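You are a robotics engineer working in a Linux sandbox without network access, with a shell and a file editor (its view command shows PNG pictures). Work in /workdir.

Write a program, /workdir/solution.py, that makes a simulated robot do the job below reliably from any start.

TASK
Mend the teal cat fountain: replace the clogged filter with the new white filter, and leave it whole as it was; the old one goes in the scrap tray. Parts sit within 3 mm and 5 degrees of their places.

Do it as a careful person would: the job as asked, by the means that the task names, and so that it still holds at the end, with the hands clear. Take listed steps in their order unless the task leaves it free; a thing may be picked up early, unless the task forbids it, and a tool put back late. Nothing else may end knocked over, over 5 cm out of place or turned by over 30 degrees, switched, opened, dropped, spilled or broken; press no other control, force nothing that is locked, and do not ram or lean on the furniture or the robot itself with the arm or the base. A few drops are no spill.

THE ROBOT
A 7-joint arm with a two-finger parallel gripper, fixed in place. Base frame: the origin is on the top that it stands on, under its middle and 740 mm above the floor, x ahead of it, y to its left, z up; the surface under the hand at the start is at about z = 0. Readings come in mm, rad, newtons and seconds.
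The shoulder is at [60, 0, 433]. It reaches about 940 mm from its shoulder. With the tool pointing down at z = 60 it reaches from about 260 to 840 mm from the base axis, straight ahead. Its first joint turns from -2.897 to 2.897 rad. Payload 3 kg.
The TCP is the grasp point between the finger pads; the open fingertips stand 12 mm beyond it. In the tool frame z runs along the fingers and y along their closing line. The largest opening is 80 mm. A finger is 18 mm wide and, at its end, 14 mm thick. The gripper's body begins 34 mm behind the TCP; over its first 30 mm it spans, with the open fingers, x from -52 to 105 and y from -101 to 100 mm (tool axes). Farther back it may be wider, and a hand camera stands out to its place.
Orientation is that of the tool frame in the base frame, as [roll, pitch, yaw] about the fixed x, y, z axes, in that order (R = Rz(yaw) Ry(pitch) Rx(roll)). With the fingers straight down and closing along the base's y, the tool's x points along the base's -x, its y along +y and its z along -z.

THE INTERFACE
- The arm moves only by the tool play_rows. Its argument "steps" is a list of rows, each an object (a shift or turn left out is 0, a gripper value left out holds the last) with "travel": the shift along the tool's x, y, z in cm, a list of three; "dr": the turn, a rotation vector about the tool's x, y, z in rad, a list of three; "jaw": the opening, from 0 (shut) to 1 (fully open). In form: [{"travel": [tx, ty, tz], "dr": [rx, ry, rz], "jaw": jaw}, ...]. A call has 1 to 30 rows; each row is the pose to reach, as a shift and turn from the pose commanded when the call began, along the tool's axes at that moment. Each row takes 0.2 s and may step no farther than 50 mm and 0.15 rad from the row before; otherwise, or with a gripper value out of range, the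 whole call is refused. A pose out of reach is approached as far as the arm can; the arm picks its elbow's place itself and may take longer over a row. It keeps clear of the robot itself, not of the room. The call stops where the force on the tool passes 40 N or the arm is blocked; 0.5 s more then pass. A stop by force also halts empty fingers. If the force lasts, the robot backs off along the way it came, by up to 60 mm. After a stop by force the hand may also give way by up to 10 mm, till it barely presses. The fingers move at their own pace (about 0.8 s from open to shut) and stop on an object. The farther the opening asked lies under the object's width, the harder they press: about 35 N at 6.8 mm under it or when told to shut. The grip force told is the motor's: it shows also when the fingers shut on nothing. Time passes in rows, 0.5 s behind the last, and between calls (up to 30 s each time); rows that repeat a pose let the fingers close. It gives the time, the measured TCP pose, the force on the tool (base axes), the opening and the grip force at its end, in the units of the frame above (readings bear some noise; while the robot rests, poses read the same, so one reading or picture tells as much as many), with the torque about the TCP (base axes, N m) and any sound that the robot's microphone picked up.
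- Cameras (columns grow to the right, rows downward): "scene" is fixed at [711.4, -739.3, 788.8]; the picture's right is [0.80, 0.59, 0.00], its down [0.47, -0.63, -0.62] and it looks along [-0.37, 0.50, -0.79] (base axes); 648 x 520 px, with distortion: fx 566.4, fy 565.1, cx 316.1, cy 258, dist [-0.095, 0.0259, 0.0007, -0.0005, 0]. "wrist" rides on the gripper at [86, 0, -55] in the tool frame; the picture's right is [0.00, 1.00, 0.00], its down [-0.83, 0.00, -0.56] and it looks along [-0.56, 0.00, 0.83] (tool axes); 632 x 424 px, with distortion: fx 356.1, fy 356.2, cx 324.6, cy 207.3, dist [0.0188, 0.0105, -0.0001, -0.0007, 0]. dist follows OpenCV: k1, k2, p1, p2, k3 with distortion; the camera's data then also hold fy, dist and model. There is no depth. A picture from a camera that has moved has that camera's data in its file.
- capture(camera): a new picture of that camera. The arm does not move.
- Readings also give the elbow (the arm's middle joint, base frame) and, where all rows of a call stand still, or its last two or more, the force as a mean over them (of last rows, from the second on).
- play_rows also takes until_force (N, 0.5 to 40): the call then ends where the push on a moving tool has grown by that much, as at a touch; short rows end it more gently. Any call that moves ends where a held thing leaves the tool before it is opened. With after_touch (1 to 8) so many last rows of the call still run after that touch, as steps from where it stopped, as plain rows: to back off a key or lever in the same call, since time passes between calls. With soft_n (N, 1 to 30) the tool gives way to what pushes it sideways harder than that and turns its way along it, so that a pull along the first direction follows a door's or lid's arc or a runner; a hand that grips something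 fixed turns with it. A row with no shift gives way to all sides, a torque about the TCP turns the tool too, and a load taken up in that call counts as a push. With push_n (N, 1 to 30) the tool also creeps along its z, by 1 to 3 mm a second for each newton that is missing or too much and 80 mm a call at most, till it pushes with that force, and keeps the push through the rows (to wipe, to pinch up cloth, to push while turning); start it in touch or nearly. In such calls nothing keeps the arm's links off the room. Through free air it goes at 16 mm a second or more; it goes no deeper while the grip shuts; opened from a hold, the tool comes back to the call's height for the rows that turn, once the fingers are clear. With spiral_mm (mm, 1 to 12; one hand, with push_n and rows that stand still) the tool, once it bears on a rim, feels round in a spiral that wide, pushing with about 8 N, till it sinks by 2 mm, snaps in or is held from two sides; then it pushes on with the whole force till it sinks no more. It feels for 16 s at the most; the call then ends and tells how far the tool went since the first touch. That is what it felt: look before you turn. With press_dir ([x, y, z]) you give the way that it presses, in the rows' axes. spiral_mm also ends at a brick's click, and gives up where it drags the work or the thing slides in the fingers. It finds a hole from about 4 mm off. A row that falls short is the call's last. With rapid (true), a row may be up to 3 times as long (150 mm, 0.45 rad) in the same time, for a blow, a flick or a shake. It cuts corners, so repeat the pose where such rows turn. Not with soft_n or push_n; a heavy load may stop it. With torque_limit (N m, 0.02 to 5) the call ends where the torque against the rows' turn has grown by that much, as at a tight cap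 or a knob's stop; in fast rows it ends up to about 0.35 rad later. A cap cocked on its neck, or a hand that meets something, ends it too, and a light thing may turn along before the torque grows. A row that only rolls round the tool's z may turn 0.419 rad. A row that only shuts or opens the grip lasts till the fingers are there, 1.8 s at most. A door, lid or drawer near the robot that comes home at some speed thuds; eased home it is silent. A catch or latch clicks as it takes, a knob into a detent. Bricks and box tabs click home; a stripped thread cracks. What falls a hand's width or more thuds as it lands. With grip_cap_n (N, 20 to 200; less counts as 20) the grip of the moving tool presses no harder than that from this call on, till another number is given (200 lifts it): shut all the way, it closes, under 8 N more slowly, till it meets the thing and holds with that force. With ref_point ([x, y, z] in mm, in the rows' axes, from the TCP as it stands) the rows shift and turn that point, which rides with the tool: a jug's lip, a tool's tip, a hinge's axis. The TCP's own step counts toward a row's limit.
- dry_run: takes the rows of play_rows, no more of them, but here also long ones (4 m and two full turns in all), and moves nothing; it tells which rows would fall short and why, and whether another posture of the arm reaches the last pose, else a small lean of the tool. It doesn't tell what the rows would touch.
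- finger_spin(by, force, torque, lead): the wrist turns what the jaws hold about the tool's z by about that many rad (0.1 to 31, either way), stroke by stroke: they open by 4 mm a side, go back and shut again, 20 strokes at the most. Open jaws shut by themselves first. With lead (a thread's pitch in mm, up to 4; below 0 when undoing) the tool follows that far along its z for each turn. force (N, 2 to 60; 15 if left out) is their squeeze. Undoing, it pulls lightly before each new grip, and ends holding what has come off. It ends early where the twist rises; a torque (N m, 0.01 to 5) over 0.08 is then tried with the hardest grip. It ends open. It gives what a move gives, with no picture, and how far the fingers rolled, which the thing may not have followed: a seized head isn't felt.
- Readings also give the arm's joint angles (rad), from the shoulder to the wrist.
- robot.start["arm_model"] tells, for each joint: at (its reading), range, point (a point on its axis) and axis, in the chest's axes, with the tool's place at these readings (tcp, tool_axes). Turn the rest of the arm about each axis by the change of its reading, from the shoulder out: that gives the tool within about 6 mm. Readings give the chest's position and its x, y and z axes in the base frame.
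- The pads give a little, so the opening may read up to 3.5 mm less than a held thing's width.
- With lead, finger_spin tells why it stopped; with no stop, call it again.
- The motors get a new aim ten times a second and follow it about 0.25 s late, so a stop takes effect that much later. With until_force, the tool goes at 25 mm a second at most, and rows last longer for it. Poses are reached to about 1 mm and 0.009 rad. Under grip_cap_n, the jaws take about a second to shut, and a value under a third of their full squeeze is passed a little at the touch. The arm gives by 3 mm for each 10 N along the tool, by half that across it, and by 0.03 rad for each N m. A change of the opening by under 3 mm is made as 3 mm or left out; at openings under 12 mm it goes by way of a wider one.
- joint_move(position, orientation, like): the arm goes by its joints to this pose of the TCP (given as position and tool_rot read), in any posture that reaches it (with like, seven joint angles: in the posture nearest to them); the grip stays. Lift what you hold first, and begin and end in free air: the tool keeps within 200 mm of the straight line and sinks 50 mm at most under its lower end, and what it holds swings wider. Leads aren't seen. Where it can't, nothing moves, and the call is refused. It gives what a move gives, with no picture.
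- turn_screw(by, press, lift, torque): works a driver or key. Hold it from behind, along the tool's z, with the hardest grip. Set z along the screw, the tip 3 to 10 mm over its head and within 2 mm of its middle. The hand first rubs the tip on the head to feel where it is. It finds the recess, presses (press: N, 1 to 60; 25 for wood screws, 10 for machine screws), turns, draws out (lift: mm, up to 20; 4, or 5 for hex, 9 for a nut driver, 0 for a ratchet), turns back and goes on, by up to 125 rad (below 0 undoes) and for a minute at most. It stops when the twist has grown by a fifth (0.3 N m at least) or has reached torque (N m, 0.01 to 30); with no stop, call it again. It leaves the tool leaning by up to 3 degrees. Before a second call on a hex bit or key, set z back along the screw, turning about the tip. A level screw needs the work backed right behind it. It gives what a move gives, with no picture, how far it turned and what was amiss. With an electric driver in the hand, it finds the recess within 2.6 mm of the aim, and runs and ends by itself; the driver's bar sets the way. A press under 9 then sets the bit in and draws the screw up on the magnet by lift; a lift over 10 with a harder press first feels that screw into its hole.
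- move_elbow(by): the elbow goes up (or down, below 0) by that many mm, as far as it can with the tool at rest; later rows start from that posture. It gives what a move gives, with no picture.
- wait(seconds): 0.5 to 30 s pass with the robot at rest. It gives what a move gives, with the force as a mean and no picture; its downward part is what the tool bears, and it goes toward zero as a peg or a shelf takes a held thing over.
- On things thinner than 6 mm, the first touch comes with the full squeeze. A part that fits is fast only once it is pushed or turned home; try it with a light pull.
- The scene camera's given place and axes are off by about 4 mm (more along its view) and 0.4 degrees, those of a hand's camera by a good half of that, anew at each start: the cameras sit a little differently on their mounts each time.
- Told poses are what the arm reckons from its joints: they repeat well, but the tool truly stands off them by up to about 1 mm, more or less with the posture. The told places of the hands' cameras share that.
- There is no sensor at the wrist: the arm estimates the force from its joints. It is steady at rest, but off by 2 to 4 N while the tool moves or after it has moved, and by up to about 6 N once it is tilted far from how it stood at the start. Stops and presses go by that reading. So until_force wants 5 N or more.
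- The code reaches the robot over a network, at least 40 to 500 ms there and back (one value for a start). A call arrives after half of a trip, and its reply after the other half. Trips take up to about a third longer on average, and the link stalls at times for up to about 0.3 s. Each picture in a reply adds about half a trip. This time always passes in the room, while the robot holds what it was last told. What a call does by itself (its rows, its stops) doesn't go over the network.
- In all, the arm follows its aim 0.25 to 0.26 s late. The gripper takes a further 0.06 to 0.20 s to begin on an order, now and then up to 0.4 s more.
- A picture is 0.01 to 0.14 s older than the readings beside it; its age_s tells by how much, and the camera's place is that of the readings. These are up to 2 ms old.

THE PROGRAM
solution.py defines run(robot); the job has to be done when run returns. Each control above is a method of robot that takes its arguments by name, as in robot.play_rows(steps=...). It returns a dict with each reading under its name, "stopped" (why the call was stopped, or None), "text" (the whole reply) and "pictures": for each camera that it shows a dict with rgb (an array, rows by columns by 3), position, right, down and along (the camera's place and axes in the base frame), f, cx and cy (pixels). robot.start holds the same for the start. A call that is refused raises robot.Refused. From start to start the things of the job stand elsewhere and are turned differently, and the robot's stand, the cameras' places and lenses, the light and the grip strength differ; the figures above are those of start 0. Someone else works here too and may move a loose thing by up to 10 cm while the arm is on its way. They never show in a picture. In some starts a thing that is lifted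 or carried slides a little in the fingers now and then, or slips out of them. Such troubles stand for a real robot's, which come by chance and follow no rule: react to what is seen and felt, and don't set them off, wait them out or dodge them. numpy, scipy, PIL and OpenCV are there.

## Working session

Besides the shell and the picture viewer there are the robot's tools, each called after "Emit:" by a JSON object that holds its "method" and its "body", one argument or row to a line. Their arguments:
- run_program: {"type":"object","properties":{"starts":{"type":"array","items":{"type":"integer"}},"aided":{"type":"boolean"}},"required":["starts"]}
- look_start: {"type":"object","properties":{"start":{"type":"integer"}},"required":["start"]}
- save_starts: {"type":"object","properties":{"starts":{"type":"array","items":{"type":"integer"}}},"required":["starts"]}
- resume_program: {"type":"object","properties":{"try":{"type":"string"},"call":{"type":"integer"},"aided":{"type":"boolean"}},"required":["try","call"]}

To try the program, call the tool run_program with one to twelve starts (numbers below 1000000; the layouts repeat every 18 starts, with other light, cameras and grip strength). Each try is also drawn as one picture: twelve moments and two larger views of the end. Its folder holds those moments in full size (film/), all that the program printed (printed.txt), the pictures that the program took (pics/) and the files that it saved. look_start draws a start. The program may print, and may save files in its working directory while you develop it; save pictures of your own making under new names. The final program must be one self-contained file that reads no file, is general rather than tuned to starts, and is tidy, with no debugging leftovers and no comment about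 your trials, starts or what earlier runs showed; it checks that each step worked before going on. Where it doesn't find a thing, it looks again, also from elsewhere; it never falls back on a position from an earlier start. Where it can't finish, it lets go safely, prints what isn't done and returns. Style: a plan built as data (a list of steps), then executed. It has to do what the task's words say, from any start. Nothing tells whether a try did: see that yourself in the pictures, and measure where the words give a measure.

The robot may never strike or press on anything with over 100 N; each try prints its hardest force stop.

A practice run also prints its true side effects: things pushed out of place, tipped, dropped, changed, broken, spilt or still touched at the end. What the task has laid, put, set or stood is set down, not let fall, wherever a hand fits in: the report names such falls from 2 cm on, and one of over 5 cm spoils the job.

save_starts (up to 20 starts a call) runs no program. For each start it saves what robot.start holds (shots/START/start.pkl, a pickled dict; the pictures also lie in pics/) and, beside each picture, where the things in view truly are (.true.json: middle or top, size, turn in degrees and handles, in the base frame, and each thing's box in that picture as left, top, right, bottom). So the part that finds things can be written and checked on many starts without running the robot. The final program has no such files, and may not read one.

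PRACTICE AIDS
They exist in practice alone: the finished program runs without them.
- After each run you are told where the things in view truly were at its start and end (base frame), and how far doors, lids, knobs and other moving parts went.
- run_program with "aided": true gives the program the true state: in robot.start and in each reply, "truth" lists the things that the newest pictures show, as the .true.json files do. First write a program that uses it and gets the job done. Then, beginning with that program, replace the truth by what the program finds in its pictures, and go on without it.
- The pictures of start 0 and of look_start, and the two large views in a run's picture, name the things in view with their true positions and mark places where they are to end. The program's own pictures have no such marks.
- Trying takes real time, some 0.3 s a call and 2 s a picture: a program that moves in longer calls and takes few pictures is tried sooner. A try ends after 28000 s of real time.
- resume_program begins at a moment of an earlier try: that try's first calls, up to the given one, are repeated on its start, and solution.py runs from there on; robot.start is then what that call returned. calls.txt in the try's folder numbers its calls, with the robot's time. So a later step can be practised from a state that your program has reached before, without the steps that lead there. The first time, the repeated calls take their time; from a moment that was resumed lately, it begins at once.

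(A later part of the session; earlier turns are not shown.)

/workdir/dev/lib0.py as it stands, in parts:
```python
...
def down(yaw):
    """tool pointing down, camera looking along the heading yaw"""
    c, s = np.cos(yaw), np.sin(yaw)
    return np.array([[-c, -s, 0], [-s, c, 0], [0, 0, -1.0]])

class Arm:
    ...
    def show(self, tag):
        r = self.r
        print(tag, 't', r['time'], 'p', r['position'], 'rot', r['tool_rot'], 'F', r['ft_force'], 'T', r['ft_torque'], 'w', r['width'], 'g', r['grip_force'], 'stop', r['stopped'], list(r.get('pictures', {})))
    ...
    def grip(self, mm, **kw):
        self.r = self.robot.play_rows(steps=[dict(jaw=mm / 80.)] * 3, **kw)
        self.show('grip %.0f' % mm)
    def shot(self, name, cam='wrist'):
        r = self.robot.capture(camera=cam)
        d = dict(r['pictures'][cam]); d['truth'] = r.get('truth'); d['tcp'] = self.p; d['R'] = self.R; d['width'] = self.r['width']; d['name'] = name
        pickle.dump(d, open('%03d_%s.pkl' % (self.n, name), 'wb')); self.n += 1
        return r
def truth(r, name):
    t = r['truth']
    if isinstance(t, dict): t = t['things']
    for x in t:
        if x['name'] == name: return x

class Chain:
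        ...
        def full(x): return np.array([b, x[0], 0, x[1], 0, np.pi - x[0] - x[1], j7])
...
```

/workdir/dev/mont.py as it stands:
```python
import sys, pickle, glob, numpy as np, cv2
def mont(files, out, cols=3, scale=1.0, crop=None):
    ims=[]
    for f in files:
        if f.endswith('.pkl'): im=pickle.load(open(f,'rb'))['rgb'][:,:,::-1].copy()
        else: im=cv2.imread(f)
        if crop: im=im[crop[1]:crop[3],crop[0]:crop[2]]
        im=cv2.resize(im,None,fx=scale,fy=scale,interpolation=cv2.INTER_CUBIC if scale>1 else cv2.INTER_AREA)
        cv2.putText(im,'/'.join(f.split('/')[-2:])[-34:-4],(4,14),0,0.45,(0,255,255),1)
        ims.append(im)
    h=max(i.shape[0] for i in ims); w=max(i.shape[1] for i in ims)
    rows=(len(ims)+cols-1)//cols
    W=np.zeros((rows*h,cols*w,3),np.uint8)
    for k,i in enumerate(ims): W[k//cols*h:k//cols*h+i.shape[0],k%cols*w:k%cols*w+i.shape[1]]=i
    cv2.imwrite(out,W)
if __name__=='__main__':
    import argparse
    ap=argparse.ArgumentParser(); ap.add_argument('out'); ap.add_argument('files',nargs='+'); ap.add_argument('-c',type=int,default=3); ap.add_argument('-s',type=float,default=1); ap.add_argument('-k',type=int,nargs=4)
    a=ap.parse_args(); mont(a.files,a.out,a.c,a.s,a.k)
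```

View /workdir/pics/a.png

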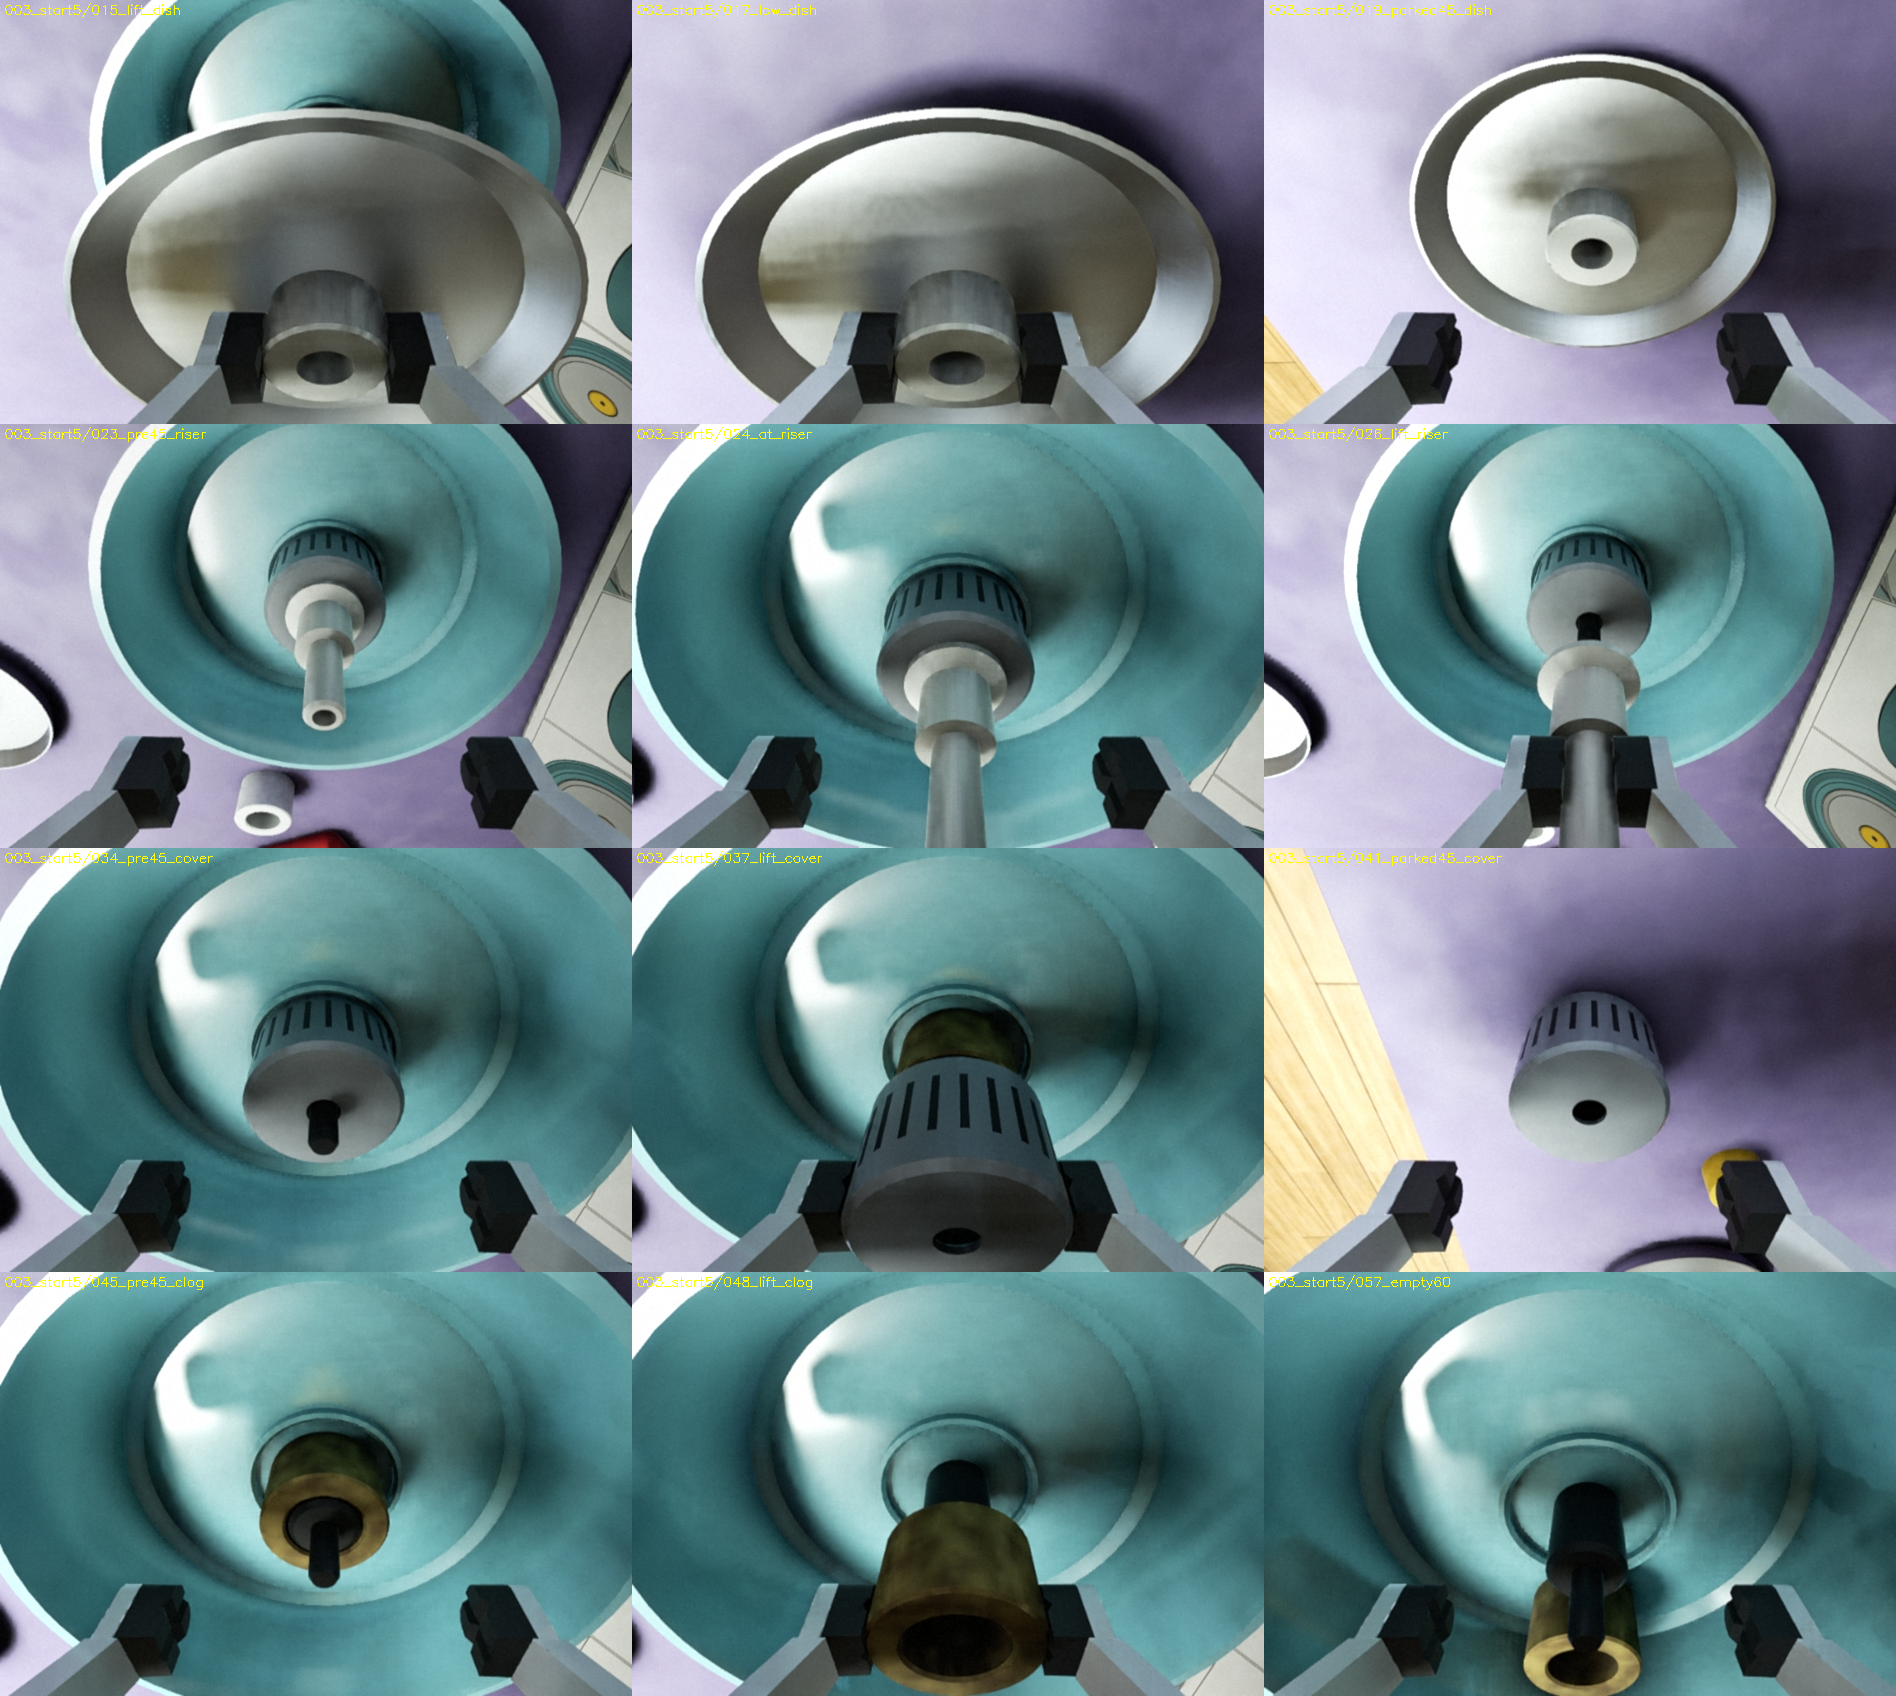

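```bash
cd /workdir; cat > dev/e4.py <<'EOF'
def run(robot):
    a = Arm(robot); ch = Chain(robot.start)
    st = dict(p=a.p, R=a.R)
    def go(p, R, step=40., hold=1, tag=''):
        p = np.array(p, float)
        d = st['R'].T @ (p - st['p']); w = Rot.from_matrix(st['R'].T @ R).as_rotvec()
        n = int(max(1, np.ceil(np.linalg.norm(d) / step), np.ceil(np.linalg.norm(w) / 0.14)))
        rows = [dict(travel=list(d * k / n / 10), dr=list(w * k / n)) for k in range(1, n + 1)]
        rows += [dict(rows[-1]) for _ in range(hold)]
        a.r = robot.play_rows(steps=rows); st['p'] = p; st['R'] = R
        rep(tag)
    def rep(tag):
        print(tag, a.r['time'], 'cmd', np.round(st['p'], 1), 'err', np.round(a.p - st['p'], 1), np.round(Rot.from_matrix(a.R @ st['R'].T).as_rotvec() * 1000), a.r['joint angles'], a.r['ft_force'])
    R = down(-0.3)
    for xy in ((520, -150), (700, -100)):
        xy = np.array(xy, float)
        go([*xy, 200], R); a.r = robot.wait(seconds=1); rep('wait'); go([*xy, 200], R, tag='same')
        go([*xy, 100], R, hold=0); go([*xy, 100], R, tag='same')
        for dx, dy in ((.3, 0), (.6, 0), (.9, 0), (1.5, 0), (.9, 0), (.3, 0), (0, 0), (0, .3), (0, .6), (0, .9), (0, 1.5), (0, .9), (0, .3), (0, 0)):
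            go([xy[0] + dx, xy[1] + dy, 100], R, tag='nudge')
        for z in (97, 94, 91, 88, 85, 80, 75, 70): go([*xy, z], R, step=2, tag='down', hold=0)
    go([520, -150, 200], R)
    go([320, -130, 200], R); go([320, -130, 30], R); go([320, -130, 150], R); go([400, -150, 150], R); go([480, -150, 150], R)
    a.r = robot.move_elbow(by=100); rep('elbow'); print(a.r['text'])
    go([500, -150, 150], R)
EOF
cat dev/lib0.py dev/e4.py > solution.py
```

```text
(no output)
```

Emit:
{"method": "run_program", "body": {
  "starts": [5],
  "aided": true
}}

```text
start 5: the program ran to its end; ended at 72 s after 62 calls; force stops 0; side effects: none; picture: runs/007_start5/film.png
truly, at the start (base frame, mm): cat fountain basin middle [423.0, 129.0, 32.0], turned -3.0 degrees; white filter middle [631.0, 78.0, 16.0], turned -102.0 degrees; drinking dish middle [423.0, 129.0, 85.0], turned -3.0 degrees; pump cover middle [423.0, 129.0, 27.0], turned -3.0 degrees; riser pipe middle [423.0, 129.0, 78.0], turned -3.0 degrees; fountain spout middle [423.0, 129.0, 109.0], turned -3.0 degrees; scrap top [776.0, 119.0, 4.0], turned 26.0 degrees; leaflet middle [426.0, 373.0, 133.0], turned 2.0 degrees; scrap tray middle [776.0, 119.0, 11.0], turned 26.0 degrees
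truly, at the end (base frame, mm): cat fountain basin middle [423.0, 129.0, 32.0], turned -3.0 degrees; white filter middle [631.0, 78.0, 16.0], turned -102.0 degrees; drinking dish middle [423.0, 129.0, 85.0], turned -3.0 degrees; pump cover middle [423.0, 129.0, 27.0], turned -3.0 degrees; fountain spout middle [423.0, 129.0, 109.0], turned -3.0 degrees; scrap top [776.0, 119.0, 4.0], turned 26.0 degrees; scrap tray middle [776.0, 119.0, 11.0], turned 26.0 degrees
00.   97.] err [ 0.2 -0.2  0.6] [-0. -2.  3.] [-0.04, 0.827, -0.117, 1.765, 0.162, 0.557, 0.04] [-1.1, 1.1, 0.4]
down 51.2 cmd [ 700. -100.   94.] err [-0.1  0.1  0.8] [-0. -2.  3.] [-0.04, 0.834, -0.115, 1.763, 0.162, 0.553, 0.038] [-1.7, 1.1, 0.9]
down 52.2 cmd [ 700. -100.   91.] err [0.1 0.3 0.6] [-0. -2.  3.] [-0.042, 0.841, -0.115, 1.758, 0.164, 0.55, 0.038] [-1.0, 0.2, 0.1]
down 53.2 cmd [ 700. -100.   88.] err [0.  0.1 0.6] [-0. -2.  3.] [-0.042, 0.848, -0.113, 1.754, 0.164, 0.546, 0.038] [-1.9, 0.5, -0.1]
down 54.2 cmd [ 700. -100.   85.] err [ 0.2  0.  -0.3] [-0. -2.  3.] [-0.044, 0.857, -0.112, 1.751, 0.164, 0.543, 0.038] [-1.4, 1.2, -1.1]
down 55.4 cmd [ 700. -100.   80.] err [ 0.1  0.2 -0.3] [-0. -2.  3.] [-0.045, 0.867, -0.11, 1.744, 0.166, 0.536, 0.037] [-2.2, 0.0, -0.1]
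down 56.5 cmd [ 700. -100.   75.] err [0.1 0.2 0.3] [-0. -2.  3.] [-0.045, 0.878, -0.11, 1.74, 0.166, 0.531, 0.037] [-1.7, 0.1, -0.2]
down 57.7 cmd [ 700. -100.   70.] err [0.  0.1 0.4] [-0. -2.  3.] [-0.047, 0.89, -0.108, 1.733, 0.168, 0.525, 0.037] [-0.7, 2.1, 0.7]
 59.7 cmd [ 520. -150.  200.] err [-0.2  0.  -0.6] [ 1. -3.  3.] [-0.112, 0.253, -0.188, 2.454, 0.113, 0.436, -0.101] [-1.5, 1.7, 0.3]
 63.6 cmd [ 320. -130.  200.] err [0.  0.3 0.2] [ 1. -3.  3.] [1.534, 0.813, -1.595, 2.939, 1.365, 0.838, -1.04] [-2.5, -0.1, -3.0]
 65.4 cmd [ 320. -130.   30.] err [ 0.2  0.2 -0.3] [ 1. -2.  3.] [0.948, 1.08, -0.813, 2.651, 2.026, 0.794, -1.398] [-2.8, 1.5, -1.0]
 66.8 cmd [ 320. -130.  150.] err [ 0.4 -0.2 -0.4] [-0. -2.  3.] [1.271, 0.759, -1.274, 2.871, 1.573, 0.719, -1.178] [-1.2, 0.9, -2.0]
 68.2 cmd [ 400. -150.  150.] err [-0.2 -1.  -0.2] [ 1. -0.  3.] [1.096, 0.845, -1.216, 2.649, 1.452, 0.785, -1.073] [-2.7, 1.7, -0.9]
 69.3 cmd [ 480. -150.  150.] err [-0.1 -0.6 -0.1] [ 1. -0.  3.] [0.995, 0.923, -1.169, 2.433, 1.363, 0.85, -0.927] [-1.0, -0.1, -0.1]
elbow 71.0 cmd [ 480. -150.  150.] err [ 0.1 -0.5  0. ] [-0. -2.  3.] [0.398, 0.424, -0.616, 2.51, 0.728, 0.363, -0.572] [-0.9, 0.0, -1.0]
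time: 71.0
position: [480.1, -150.5, 150.0]
tool_rot: [3.141, 0.002, 2.845]
ft_force: [-0.9, 0.0, -1.0]
ft_torque: [0.08, -0.15, 0.04]
width: 80.1
grip_force: 0.0
joint angles: [0.398, 0.424, -0.616, 2.51, 0.728, 0.363, -0.572]
elbow: [255.1, 30.0, 693.1]
chest position: [0.1, -0.1, 433.1]
chest axes: [[1.0, 0.0, 0.0], [0.0, 1.0, 0.0], [0.0, 0.0, 1.0]]
 72.0 cmd [ 500. -150.  150.] err [ 0.  -0.1  0.1] [-0. -2.  3.] [0.394, 0.457, -0.613, 2.45, 0.716, 0.398, -0.546] [-1.3, -1.1, -0.7]
```

```bash
cd /workdir; cat runs/007_start5/printed.txt | cut -c1-170 | sed 's/  */ /g'
```

```text
 2.2 cmd [ 520. -150. 200.] err [-0.1 -0.4 -0.3] [ 1. -2. 3.] [-0.115, 0.253, -0.187, 2.454, 0.112, 0.44, -0.099] [-3.0, 1.7, 1.2]
wait 3.8 cmd [ 520. -150. 200.] err [-0.2 0.1 -0.1] [-0. -2. 3.] [-0.113, 0.253, -0.187, 2.454, 0.11, 0.44, -0.098] [-3.0, 1.6, 1.3]
same 4.7 cmd [ 520. -150. 200.] err [-0.2 0.1 -0.1] [-0. -2. 3.] [-0.113, 0.253, -0.187, 2.454, 0.11, 0.44, -0.098] [-2.9, 1.6, 1.3]
 5.9 cmd [ 520. -150. 100.] err [ 0.5 -0.5 -0.5] [ 1. -0. 3.] [-0.187, 0.538, -0.093, 2.384, 0.211, 0.227, -0.176] [-0.5, 1.1, -0.7]
same 6.9 cmd [ 520. -150. 100.] err [ 0.4 -0.5 -0.1] [-0. -2. 3.] [-0.188, 0.536, -0.091, 2.386, 0.211, 0.225, -0.176] [-0.5, 0.9, -1.2]
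nudge 7.9 cmd [ 520.3 -150. 100. ] err [ 0.2 -0.5 -0.1] [-0. -2. 3.] [-0.188, 0.536, -0.091, 2.384, 0.211, 0.225, -0.176] [-0.5, 0.9, -1.2]
nudge 8.8 cmd [ 520.6 -150. 100. ] err [-0.2 -0.5 -0.1] [-0. -2. 3.] [-0.188, 0.536, -0.091, 2.384, 0.211, 0.225, -0.176] [-0.4, 0.9, -1.2]
nudge 9.8 cmd [ 520.9 -150. 100. ] err [ 0.4 -0.1 -0.1] [-0. -2. 3.] [-0.187, 0.538, -0.093, 2.382, 0.211, 0.227, -0.175] [-1.4, 0.1, -1.8]
nudge 10.8 cmd [ 521.5 -150. 100. ] err [-0.2 -0.1 0. ] [-0. -2. 3.] [-0.187, 0.536, -0.093, 2.382, 0.211, 0.227, -0.175] [-1.4, 0.2, -1.8]
nudge 11.7 cmd [ 520.9 -150. 100. ] err [ 0.4 -0.1 0. ] [-0. -2. 3.] [-0.187, 0.536, -0.093, 2.382, 0.211, 0.227, -0.175] [-1.4, 0.2, -1.8]
nudge 12.7 cmd [ 520.3 -150. 100. ] err [0.3 0.2 0. ] [-0. -3. 3.] [-0.187, 0.536, -0.091, 2.386, 0.211, 0.225, -0.176] [-1.9, -0.1, -2.0]
nudge 13.7 cmd [ 520. -150. 100.] err [ 0.5 0.1 -0.2] [-0. -2. 3.] [-0.187, 0.536, -0.091, 2.384, 0.211, 0.225, -0.176] [-1.9, -0.1, -2.1]
nudge 14.7 cmd [ 520. -149.7 100. ] err [ 0.5 -0.2 -0.1] [-0. -2. 3.] [-0.187, 0.536, -0.091, 2.384, 0.211, 0.225, -0.176] [-2.0, -0.2, -2.1]
nudge 15.6 cmd [ 520. -149.4 100. ] err [ 0.5 -0.5 -0.1] [-0. -2. 3.] [-0.187, 0.536, -0.091, 2.384, 0.211, 0.225, -0.176] [-1.9, -0.1, -2.1]
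nudge 16.6 cmd [ 520. -149.1 100. ] err [ 0.5 -0.8 -0.1] [-0. -2. 3.] [-0.187, 0.536, -0.091, 2.384, 0.211, 0.225, -0.176] [-1.9, -0.3, -2.1]
nudge 17.6 cmd [ 520. -148.5 100. ] err [ 0. -0.2 -0.1] [-0. -2. 3.] [-0.185, 0.534, -0.091, 2.388, 0.213, 0.223, -0.175] [-1.8, -0.8, -2.2]
nudge 18.5 cmd [ 520. -149.1 100. ] err [ 0. 0.4 -0.1] [-0. -2. 3.] [-0.185, 0.536, -0.091, 2.388, 0.213, 0.223, -0.175] [-1.8, -0.8, -2.2]
nudge 19.5 cmd [ 520. -149.7 100. ] err [ 0.6 -0.3 -0.3] [-0. -2. 3.] [-0.187, 0.536, -0.091, 2.384, 0.211, 0.225, -0.176] [-1.2, 0.2, -1.0]
nudge 20.5 cmd [ 520. -150. 100.] err [ 0.6 0. -0.2] [-0. -2. 3.] [-0.187, 0.536, -0.091, 2.384, 0.211, 0.225, -0.176] [-1.3, 0.1, -0.9]
down 21.4 cmd [ 520. -150. 97.] err [ 0.7 -0.1 0.2] [-0. -2. 3.] [-0.188, 0.545, -0.089, 2.381, 0.213, 0.22, -0.176] [-1.2, 1.0, 0.0]
down 22.4 cmd [ 520. -150. 94.] err [ 0.4 -0.1 -0.1] [-0. -2. 3.] [-0.192, 0.553, -0.086, 2.379, 0.215, 0.215, -0.178] [-0.9, 2.2, -0.7]
down 23.4 cmd [ 520. -150. 91.] err [0.1 0. 0. ] [-0. -2. 3.] [-0.195, 0.562, -0.082, 2.375, 0.216, 0.208, -0.18] [-1.4, 1.6, -0.6]
down 24.4 cmd [ 520. -150. 88.] err [0.2 0. 0.4] [-0. -2. 3.] [-0.197, 0.571, -0.08, 2.372, 0.218, 0.202, -0.182] [-0.9, 1.5, 0.4]
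down 25.4 cmd [ 520. -150. 85.] err [0.3 0. 0.7] [-0. -2. 3.] [-0.199, 0.578, -0.077, 2.368, 0.218, 0.197, -0.182] [0.2, 0.6, 0.3]
down 26.6 cmd [ 520. -150. 80.] err [0.4 0.1 0.2] [-0. -2. 3.] [-0.202, 0.595, -0.073, 2.361, 0.22, 0.188, -0.183] [-1.7, 1.2, 0.4]
down 27.7 cmd [ 520. -150. 75.] err [ 0.5 -0.7 0. ] [-0. -2. 3.] [-0.209, 0.611, -0.068, 2.354, 0.222, 0.18, -0.187] [-1.2, -0.5, 1.4]
down 28.9 cmd [ 520. -150. 70.] err [-0.2 -0.3 0.3] [-0. -2. 3.] [-0.213, 0.623, -0.065, 2.351, 0.223, 0.171, -0.188] [0.0, 1.1, 0.6]
 30.9 cmd [ 700. -100. 200.] err [ 0.5 -0.3 0.1] [-0. -2. 3.] [-0.014, 0.613, -0.152, 1.826, 0.133, 0.71, 0.058] [-1.8, 2.5, 0.2]
wait 32.5 cmd [ 700. -100. 200.] err [-0.2 0. 0.4] [-0. -2. 3.] [-0.014, 0.611, -0.152, 1.831, 0.133, 0.707, 0.058] [-1.2, 3.1, -0.2]
same 33.4 cmd [ 700. -100. 200.] err [-0.2 0. 0.4] [-0. -2. 3.] [-0.014, 0.611, -0.152, 1.831, 0.133, 0.707, 0.058] [-1.2, 3.1, -0.2]
 34.6 cmd [ 700. -100. 100.] err [ 0.6 -0.2 0. ] [-0. -2. 3.] [-0.04, 0.822, -0.117, 1.765, 0.162, 0.562, 0.04] [-3.2, 1.3, 0.4]
same 35.6 cmd [ 700. -100. 100.] err [ 0.1 0.1 -0.1] [-0. -2. 3.] [-0.04, 0.822, -0.117, 1.768, 0.162, 0.56, 0.04] [-2.5, 1.7, -0.1]
nudge 36.6 cmd [ 700.3 -100. 100. ] err [-0.2 0.1 -0.1] [-0. -2. 3.] [-0.04, 0.822, -0.117, 1.768, 0.162, 0.56, 0.04] [-2.6, 1.7, -0.1]
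nudge 37.5 cmd [ 700.6 -100. 100. ] err [ 0.3 -0.1 0. ] [-0. -2. 3.] [-0.04, 0.822, -0.117, 1.765, 0.162, 0.562, 0.04] [-3.1, 2.3, -0.1]
nudge 38.5 cmd [ 700.9 -100. 100. ] err [ 0. -0.1 0. ] [-0. -2. 3.] [-0.04, 0.822, -0.117, 1.765, 0.162, 0.562, 0.04] [-3.0, 2.4, -0.1]
nudge 39.5 cmd [ 701.5 -100. 100. ] err [ 0.1 -0.2 0.1] [-0. -2. 3.] [-0.04, 0.824, -0.117, 1.761, 0.162, 0.564, 0.04] [-2.9, 1.4, -0.4]
nudge 40.5 cmd [ 700.9 -100. 100. ] err [ 0.7 -0.2 0.1] [-0. -2. 3.] [-0.04, 0.824, -0.117, 1.761, 0.162, 0.564, 0.04] [-2.9, 1.4, -0.4]
nudge 41.5 cmd [ 700.3 -100. 100. ] err [ 0.4 -0.1 0.1] [-0. -2. 3.] [-0.038, 0.822, -0.117, 1.765, 0.162, 0.562, 0.04] [-2.4, 0.7, -0.6]
nudge 42.5 cmd [ 700. -100. 100.] err [ 0.7 -0.1 0.1] [-0. -2. 3.] [-0.04, 0.822, -0.117, 1.765, 0.162, 0.562, 0.04] [-2.4, 0.7, -0.7]
nudge 43.4 cmd [700. -99.7 100. ] err [ 0.7 -0.4 0.1] [-0. -2. 3.] [-0.04, 0.822, -0.117, 1.765, 0.162, 0.562, 0.04] [-2.5, 0.6, -0.7]
nudge 44.4 cmd [700. -99.4 100. ] err [ 0.7 -0.7 0.1] [-0. -2. 3.] [-0.04, 0.822, -0.117, 1.765, 0.162, 0.562, 0.04] [-2.5, 0.7, -0.7]
nudge 45.4 cmd [700. -99.1 100. ] err [ 0.5 0.3 -0.1] [-0. -2. 3.] [-0.038, 0.822, -0.117, 1.766, 0.162, 0.56, 0.042] [-2.9, -0.2, -1.1]
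nudge 46.4 cmd [700. -98.5 100. ] err [ 0.4 -0.4 -0.1] [-0. -2. 3.] [-0.038, 0.822, -0.117, 1.766, 0.162, 0.56, 0.042] [-2.8, -0.2, -1.2]
nudge 47.3 cmd [700. -99.1 100. ] err [ 0.4 0.2 -0.1] [-0. -2. 3.] [-0.038, 0.822, -0.117, 1.766, 0.162, 0.56, 0.042] [-2.7, -0.1, -1.1]
nudge 48.3 cmd [700. -99.7 100. ] err [-0.1 -0.1 -0.1] [-0. -2. 3.] [-0.04, 0.82, -0.117, 1.768, 0.162, 0.559, 0.04] [-2.1, 1.5, -1.3]
nudge 49.3 cmd [ 700. -100. 100.] err [-0.1 0.3 -0.1] [-0. -2. 3.] [-0.04, 0.822, -0.117, 1.768, 0.162, 0.559, 0.04] [-2.1, 1.5, -1.3]
down 50.3 cmd [ 700. -100. 97.] err [ 0.2 -0.2 0.6] [-0. -2. 3.] [-0.04, 0.827, -0.117, 1.765, 0.162, 0.557, 0.04] [-1.1, 1.1, 0.4]
down 51.2 cmd [ 700. -100. 94.] err [-0.1 0.1 0.8] [-0. -2. 3.] [-0.04, 0.834, -0.115, 1.763, 0.162, 0.553, 0.038] [-1.7, 1.1, 0.9]
down 52.2 cmd [ 700. -100. 91.] err [0.1 0.3 0.6] [-0. -2. 3.] [-0.042, 0.841, -0.115, 1.758, 0.164, 0.55, 0.038] [-1.0, 0.2, 0.1]
down 53.2 cmd [ 700. -100. 88.] err [0. 0.1 0.6] [-0. -2. 3.] [-0.042, 0.848, -0.113, 1.754, 0.164, 0.546, 0.038] [-1.9, 0.5, -0.1]
down 54.2 cmd [ 700. -100. 85.] err [ 0.2 0. -0.3] [-0. -2. 3.] [-0.044, 0.857, -0.112, 1.751, 0.164, 0.543, 0.038] [-1.4, 1.2, -1.1]
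down 55.4 cmd [ 700. -100. 80.] err [ 0.1 0.2 -0.3] [-0. -2. 3.] [-0.045, 0.867, -0.11, 1.744, 0.166, 0.536, 0.037] [-2.2, 0.0, -0.1]
down 56.5 cmd [ 700. -100. 75.] err [0.1 0.2 0.3] [-0. -2. 3.] [-0.045, 0.878, -0.11, 1.74, 0.166, 0.531, 0.037] [-1.7, 0.1, -0.2]
down 57.7 cmd [ 700. -100. 70.] err [0. 0.1 0.4] [-0. -2. 3.] [-0.047, 0.89, -0.108, 1.733, 0.168, 0.525, 0.037] [-0.7, 2.1, 0.7]
 59.7 cmd [ 520. -150. 200.] err [-0.2 0. -0.6] [ 1. -3. 3.] [-0.112, 0.253, -0.188, 2.454, 0.113, 0.436, -0.101] [-1.5, 1.7, 0.3]
 63.6 cmd [ 320. -130. 200.] err [0. 0.3 0.2] [ 1. -3. 3.] [1.534, 0.813, -1.595, 2.939, 1.365, 0.838, -1.04] [-2.5, -0.1, -3.0]
 65.4 cmd [ 320. -130. 30.] err [ 0.2 0.2 -0.3] [ 1. -2. 3.] [0.948, 1.08, -0.813, 2.651, 2.026, 0.794, -1.398] [-2.8, 1.5, -1.0]
 66.8 cmd [ 320. -130. 150.] err [ 0.4 -0.2 -0.4] [-0. -2. 3.] [1.271, 0.759, -1.274, 2.871, 1.573, 0.719, -1.178] [-1.2, 0.9, -2.0]
 68.2 cmd [ 400. -150. 150.] err [-0.2 -1. -0.2] [ 1. -0. 3.] [1.096, 0.845, -1.216, 2.649, 1.452, 0.785, -1.073] [-2.7, 1.7, -0.9]
 69.3 cmd [ 480. -150. 150.] err [-0.1 -0.6 -0.1] [ 1. -0. 3.] [0.995, 0.923, -1.169, 2.433, 1.363, 0.85, -0.927] [-1.0, -0.1, -0.1]
elbow 71.0 cmd [ 480. -150. 150.] err [ 0.1 -0.5 0. ] [-0. -2. 3.] [0.398, 0.424, -0.616, 2.51, 0.728, 0.363, -0.572] [-0.9, 0.0, -1.0]
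time: 71.0
position: [480.1, -150.5, 150.0]
tool_rot: [3.141, 0.002, 2.845]
ft_force: [-0.9, 0.0, -1.0]
ft_torque: [0.08, -0.15, 0.04]
width: 80.1
grip_force: 0.0
joint angles: [0.398, 0.424, -0.616, 2.51, 0.728, 0.363, -0.572]
elbow: [255.1, 30.0, 693.1]
chest position: [0.1, -0.1, 433.1]
chest axes: [[1.0, 0.0, 0.0], [0.0, 1.0, 0.0], [0.0, 0.0, 1.0]]
 72.0 cmd [ 500. -150. 150.] err [ 0. -0.1 0.1] [-0. -2. 3.] [0.394, 0.457, -0.613, 2.45, 0.716, 0.398, -0.546] [-1.3, -1.1, -0.7]
```

```bash
cd /workdir; cat > dev/v0.py <<'EOF'
import numpy as np, cv2, pickle, glob
from scipy.spatial.transform import Rotation as Rot
from scipy import ndimage
class Cam:
    def __init__(s, d, corr=np.zeros(6)):
        s.d = d; s.rgb = d['rgb']; s.set(corr)
        im = cv2.GaussianBlur(np.sqrt(s.rgb.astype(np.float32) + 8), (0, 0), 0.7)
        s.gx = cv2.Sobel(im, -1, 1, 0) / 8; s.gy = cv2.Sobel(im, -1, 0, 1) / 8
    def set(s, corr):
        d = s.d
        A = Rot.from_matrix(np.array([d['right'], d['down'], d['along']]).T).as_matrix()
        s.o = np.array(d['position']) + A @ corr[:3]; s.A = A @ Rot.from_rotvec(corr[3:]).as_matrix()
    def proj(s, P):
        q = (P - s.o) @ s.A; x, y = q[..., 0] / q[..., 2], q[..., 1] / q[..., 2]
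        k1, k2, p1, p2, k3 = s.d['dist']; r2 = x * x + y * y; k = 1 + r2 * (k1 + r2 * (k2 + r2 * k3))
        return np.stack([s.d['f'] * (x * k + 2 * p1 * x * y + p2 * (r2 + 2 * x * x)) + s.d['cx'], s.d['fy'] * (y * k + p1 * (r2 + 2 * y * y) + 2 * p2 * x * y) + s.d['cy']], -1)
    def g(s, uv, n):
        sh = uv.shape[:-1]; u = uv[..., 0].astype(np.float32).reshape(-1, sh[-1]); v = uv[..., 1].astype(np.float32).reshape(-1, sh[-1])
        gx = cv2.remap(s.gx, u, v, cv2.INTER_LINEAR).reshape(*sh, 3); gy = cv2.remap(s.gy, u, v, cv2.INTER_LINEAR).reshape(*sh, 3)
        return np.linalg.norm(gx * n[..., :1] + gy * n[..., 1:], axis=-1), np.linalg.norm(gy * n[..., :1] - gx * n[..., 1:], axis=-1)
def load(pat): return pickle.load(open(sorted(glob.glob(pat))[0], 'rb'))
EOF
cat > dev/m1.py <<'EOF'
import sys; sys.path.insert(0,'dev')
from v0 import *
# crease map
def cmap(cams, rs, zs, c=(423,129), z0=0):
    out=np.zeros((len(zs),len(rs)))
    th=np.linspace(0,2*np.pi,120,endpoint=False)
    for cam in cams:
        for i,z in enumerate(zs):
            def pts(t): return np.stack([c[0]+rs[:,None]*np.cos(t),c[1]+rs[:,None]*np.sin(t),np.full((len(rs),len(t)),z+z0)],-1)
            uv=cam.proj(pts(th)); t=cam.proj(pts(th+1e-3))-uv; t/=np.linalg.norm(t,axis=-1,keepdims=True); n=t[...,::-1]*[1,-1]
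            g,gt=cam.g(uv,n); g=np.maximum(g-2*gt,0)
            out[i]+=(g/(g+0.3)).mean(1)
    return out/len(cams)
if __name__=='__main__':
    import json
    for s in range(18):
        d=pickle.load(open(f'shots/{s}/start.pkl','rb'))
        w=d['wrist']; sc=d['scene']
        R=Rot.from_euler('xyz',d['tool_rot']).as_matrix()
        print(s,w['model'],w['f'],w['cx'],w['cy'],w['dist'],np.round(R.T@(w['position']-np.array(d['position'])),1),np.round(R.T@w['along'],3),sc['model'],sc['f'],sc['dist'][:2])
EOF
python3 dev/m1.py; R=runs/003_start5; python3 dev/mont.py pics/a.png $R/*pre45_riser.pkl $R/*empty60.pkl -c 2 -s 3.5 -k 200 60 450 400
```

```text
Traceback (most recent call last):
  File "/workdir/dev/m1.py", line 18, in <module>
    w=d['wrist']; sc=d['scene']
      ~^^^^^^^^^
KeyError: 'wrist'
```

View /workdir/pics/a.png

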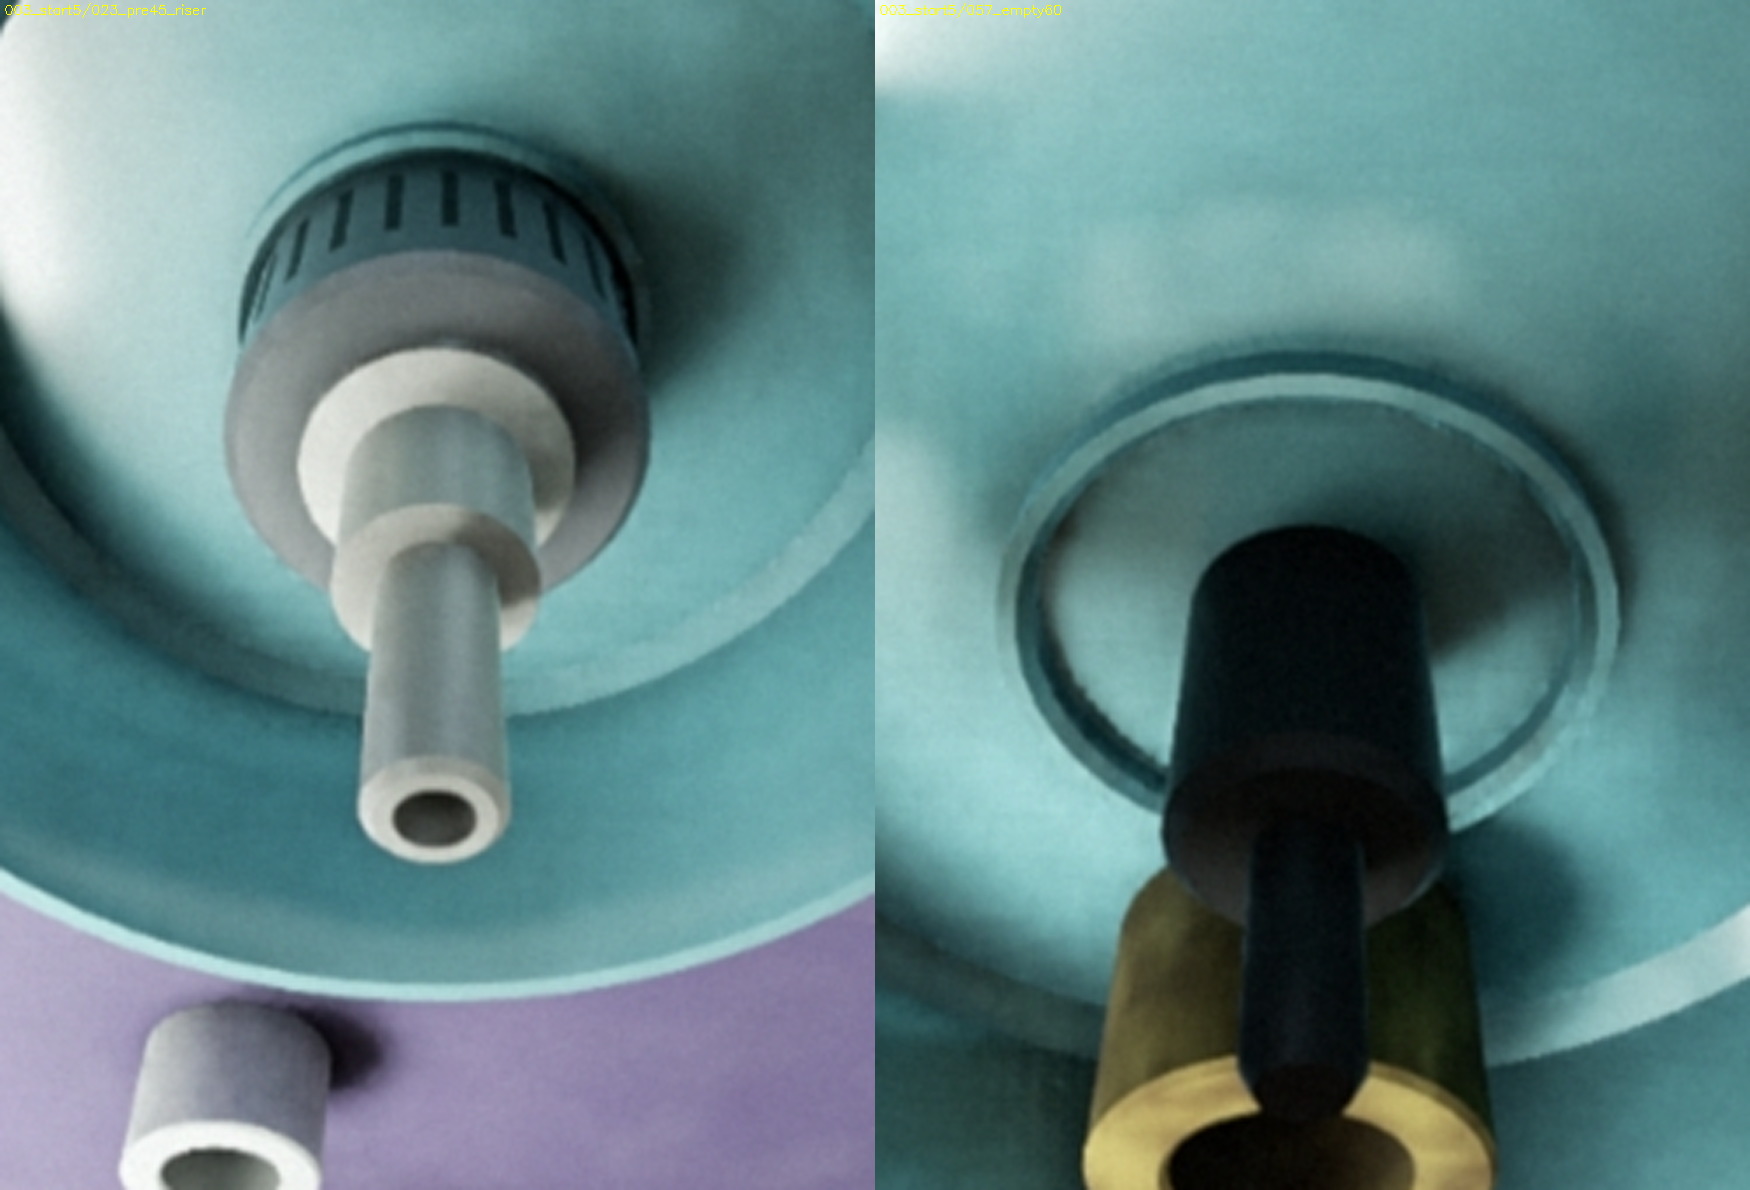

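```bash
cd /workdir; sed -i "s/w=d\['wrist'\]; sc=d\['scene'\]/w=d['pictures']['wrist']; sc=d['pictures']['scene']/" dev/m1.py; python3 dev/m1.py | cut -c1-200
cat > dev/e5.py <<'EOF'
class Arm2(Arm):
    def __init__(s, robot):
        Arm.__init__(s, robot); s.cp, s.cR = s.p, s.R
    def go(s, p=None, R=None, jaw=None, step=35., hold=1, tag='', **kw):
        p0, R0 = s.cp, s.cR
        p = p0 if p is None else np.array(p, float); R = R0 if R is None else R
        d = R0.T @ (p - p0); w = Rot.from_matrix(R0.T @ R).as_rotvec()
        n = int(min(30 - hold, max(1, np.ceil(np.linalg.norm(d) / step), np.ceil(np.linalg.norm(w) / 0.14))))
        rows = [dict(travel=list(d * k / n / 10), dr=list(w * k / n)) for k in range(1, n + 1)]
        rows += [dict(rows[-1]) for _ in range(hold)]
        if jaw is not None: rows[0]['jaw'] = jaw
        s.r = s.robot.play_rows(steps=rows, **kw)
        if s.r['stopped'] and 'row\'s line' in s.r['stopped']:
            u = (p - p0) / np.linalg.norm(p - p0); s.cp = p0 + u * ((s.p - p0) @ u)
        elif s.r['stopped'] or np.linalg.norm(s.p - p) > 3: s.cp, s.cR = s.p, s.R; print('RESYNC', s.r['text'])
        else: s.cp, s.cR = p + 0.2 * (s.p - p), R
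        s.show(tag + ' ->' + str(np.round(p, 1)))
def tr(r, names):
    for t in r['truth']:
        if any(n in t['name'] for n in names): print('    ', t)
def run(robot):
    a = Arm2(robot)
    c = np.array(truth(robot.start, 'cat fountain basin')['centre'][:2])
    wf = np.array(truth(robot.start, 'white filter')['centre'][:2])
    tray = np.array(truth(robot.start, 'scrap tray')['centre'][:2])
    R = down(0.)
    def at(xy, z, R=R, **kw): a.go([*xy, z], R, **kw)
    def views(name, xy, z):
        at(xy, z); a.shot(name + '_a')
        for k, y in enumerate((-1.0, 1.0)):
            at(xy, z, down(y)); a.shot(name + '_' + 'bc'[k])
        at(xy, z + 10); at(xy - [50, 0], z + 10); a.shot(name + '_d'); at(xy + [30, 0], z + 10); a.shot(name + '_e'); at(xy, z + 10)
    parts = [('spout', 111, 97, (470, -190)), ('dish', 93, 75, (590, -130)), ('riser', 88, 47, (720, -130)), ('cover', 36, 7, (450, -90)), ('clog', 35, 7, tray)]
    for name, zg, zf, s in parts:
        s = np.array(s, float)
        at(a.p[:2], 170); at(c, 170, jaw=1.)
        views('stack_' + name, c, zg + 45)
        at(c, zg, step=15); a.grip(0); a.shot('held_' + name)
        at(c, zg + 60, step=10); r = a.shot('lift_' + name); tr(r, [name])
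        at(c, 160); at(s, 160); a.shot('air_' + name)
        z = zg - zf + (4 if name == 'clog' else 0)
        at(s, z + 8); at(s, z - 6, step=2, until_force=6); a.grip(80)
        at(s, z + 60); views('parked_' + name, s, z + 60)
    at(a.p[:2], 170); at(c, 170); views('stack_empty', c, 80)
    at(a.p[:2], 170); at(wf, 170); views('parked_white', wf, 85)
    for name, zg, zf, s in [('white', 35, 7, wf)] + parts[3::-1]:
        s = np.array(s, float); z = zg - zf
        at(a.p[:2], 160); at(s, 160); at(s, z, step=20); a.grip(0); at(s, 160); a.shot('air2_' + name); at(c, 160)
        top = 66 if zf < 60 else 110
        at(c, z + top + 4); a.shot('hover_' + name)
        at(c, zg - 4, step=4, until_force=6); a.shot('seat_' + name); a.grip(80); at(c, zg + 45); r = a.shot('done_' + name); tr(r, [name])
EOF
cat dev/lib0.py dev/e5.py > solution.py
```

```text
0 radial 356.1 324.6 207.3 [ 0.0188  0.0105 -0.0001 -0.0007  0.    ] [ 85.3  -0.1 -54.7] [-0.563 -0.001  0.827] radial 566.4 [-0.095   0.0259]
1 radial 356.1 324.6 207.3 [ 0.0188  0.0105 -0.0001 -0.0007  0.    ] [ 85.4  -0.2 -54.3] [-0.562 -0.001  0.827] radial 591.1 [-0.095   0.0259]
2 radial 356.1 324.6 207.3 [ 0.0188  0.0105 -0.0001 -0.0007  0.    ] [ 85.3  -0.  -54.3] [-0.563 -0.     0.826] radial 566.6 [-0.095   0.0259]
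3 radial 356.1 324.6 207.3 [ 0.0188  0.0105 -0.0001 -0.0007  0.    ] [ 85.8  -0.1 -54.5] [-0.564  0.002  0.826] radial 644.2 [-0.095   0.0259]
4 radial 356.1 324.6 207.3 [ 0.0188  0.0105 -0.0001 -0.0007  0.    ] [ 86.1  -0.2 -54.3] [-0.563  0.     0.826] radial 630.0 [-0.095   0.0259]
5 radial 356.1 324.6 207.3 [ 0.0188  0.0105 -0.0001 -0.0007  0.    ] [ 86.1  -0.5 -54.6] [-0.563  0.001  0.826] radial 644.2 [-0.095   0.0259]
6 radial 356.1 324.6 207.3 [ 0.0188  0.0105 -0.0001 -0.0007  0.    ] [ 85.6  -0.4 -54.7] [-0.563  0.     0.826] radial 574.7 [-0.095   0.0259]
7 radial 356.1 324.6 207.3 [ 0.0188  0.0105 -0.0001 -0.0007  0.    ] [ 85.9   0.2 -54.6] [-0.562 -0.001  0.827] radial 644.2 [-0.095   0.0259]
8 radial 356.1 324.6 207.3 [ 0.0188  0.0105 -0.0001 -0.0007  0.    ] [ 85.4  -0.1 -54.7] [-0.563 -0.003  0.827] radial 612.6 [-0.095   0.0259]
9 radial 356.1 324.6 207.3 [ 0.0188  0.0105 -0.0001 -0.0007  0.    ] [ 86.   -0.1 -54.6] [-0.563  0.     0.827] radial 592.7 [-0.095   0.0259]
10 radial 356.1 324.6 207.3 [ 0.0188  0.0105 -0.0001 -0.0007  0.    ] [ 85.7   0.6 -54.5] [-0.562  0.     0.827] radial 543.7 [-0.095   0.0259]
11 radial 356.1 324.6 207.3 [ 0.0188  0.0105 -0.0001 -0.0007  0.    ] [ 85.4  -0.3 -54.7] [-0.564 -0.     0.826] radial 644.2 [-0.095   0.0259]
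12 radial 356.1 324.6 207.3 [ 0.0188  0.0105 -0.0001 -0.0007  0.    ] [ 86.    0.5 -54.5] [-0.562 -0.     0.827] radial 644.2 [-0.095   0.0259]
13 radial 356.1 324.6 207.3 [ 0.0188  0.0105 -0.0001 -0.0007  0.    ] [ 85.4   0.4 -54.4] [-0.563 -0.     0.826] radial 644.2 [-0.095   0.0259]
14 radial 356.1 324.6 207.3 [ 0.0188  0.0105 -0.0001 -0.0007  0.    ] [ 85.6  -0.3 -54.6] [-0.561  0.002  0.828] radial 644.2 [-0.095   0.0259]
15 radial 356.1 324.6 207.3 [ 0.0188  0.0105 -0.0001 -0.0007  0.    ] [ 85.4   0.2 -54.4] [-0.56   0.001  0.828] radial 644.2 [-0.095   0.0259]
16 radial 356.1 324.6 207.3 [ 0.0188  0.0105 -0.0001 -0.0007  0.    ] [ 85.5   0.2 -54.7] [-0.562  0.     0.827] radial 644.2 [-0.095   0.0259]
17 radial 356.1 324.6 207.3 [ 0.0188  0.0105 -0.0001 -0.0007  0.    ] [ 85.7   0.1 -54.8] [-0.562  0.001  0.827] radial 644.2 [-0.095   0.0259]
```

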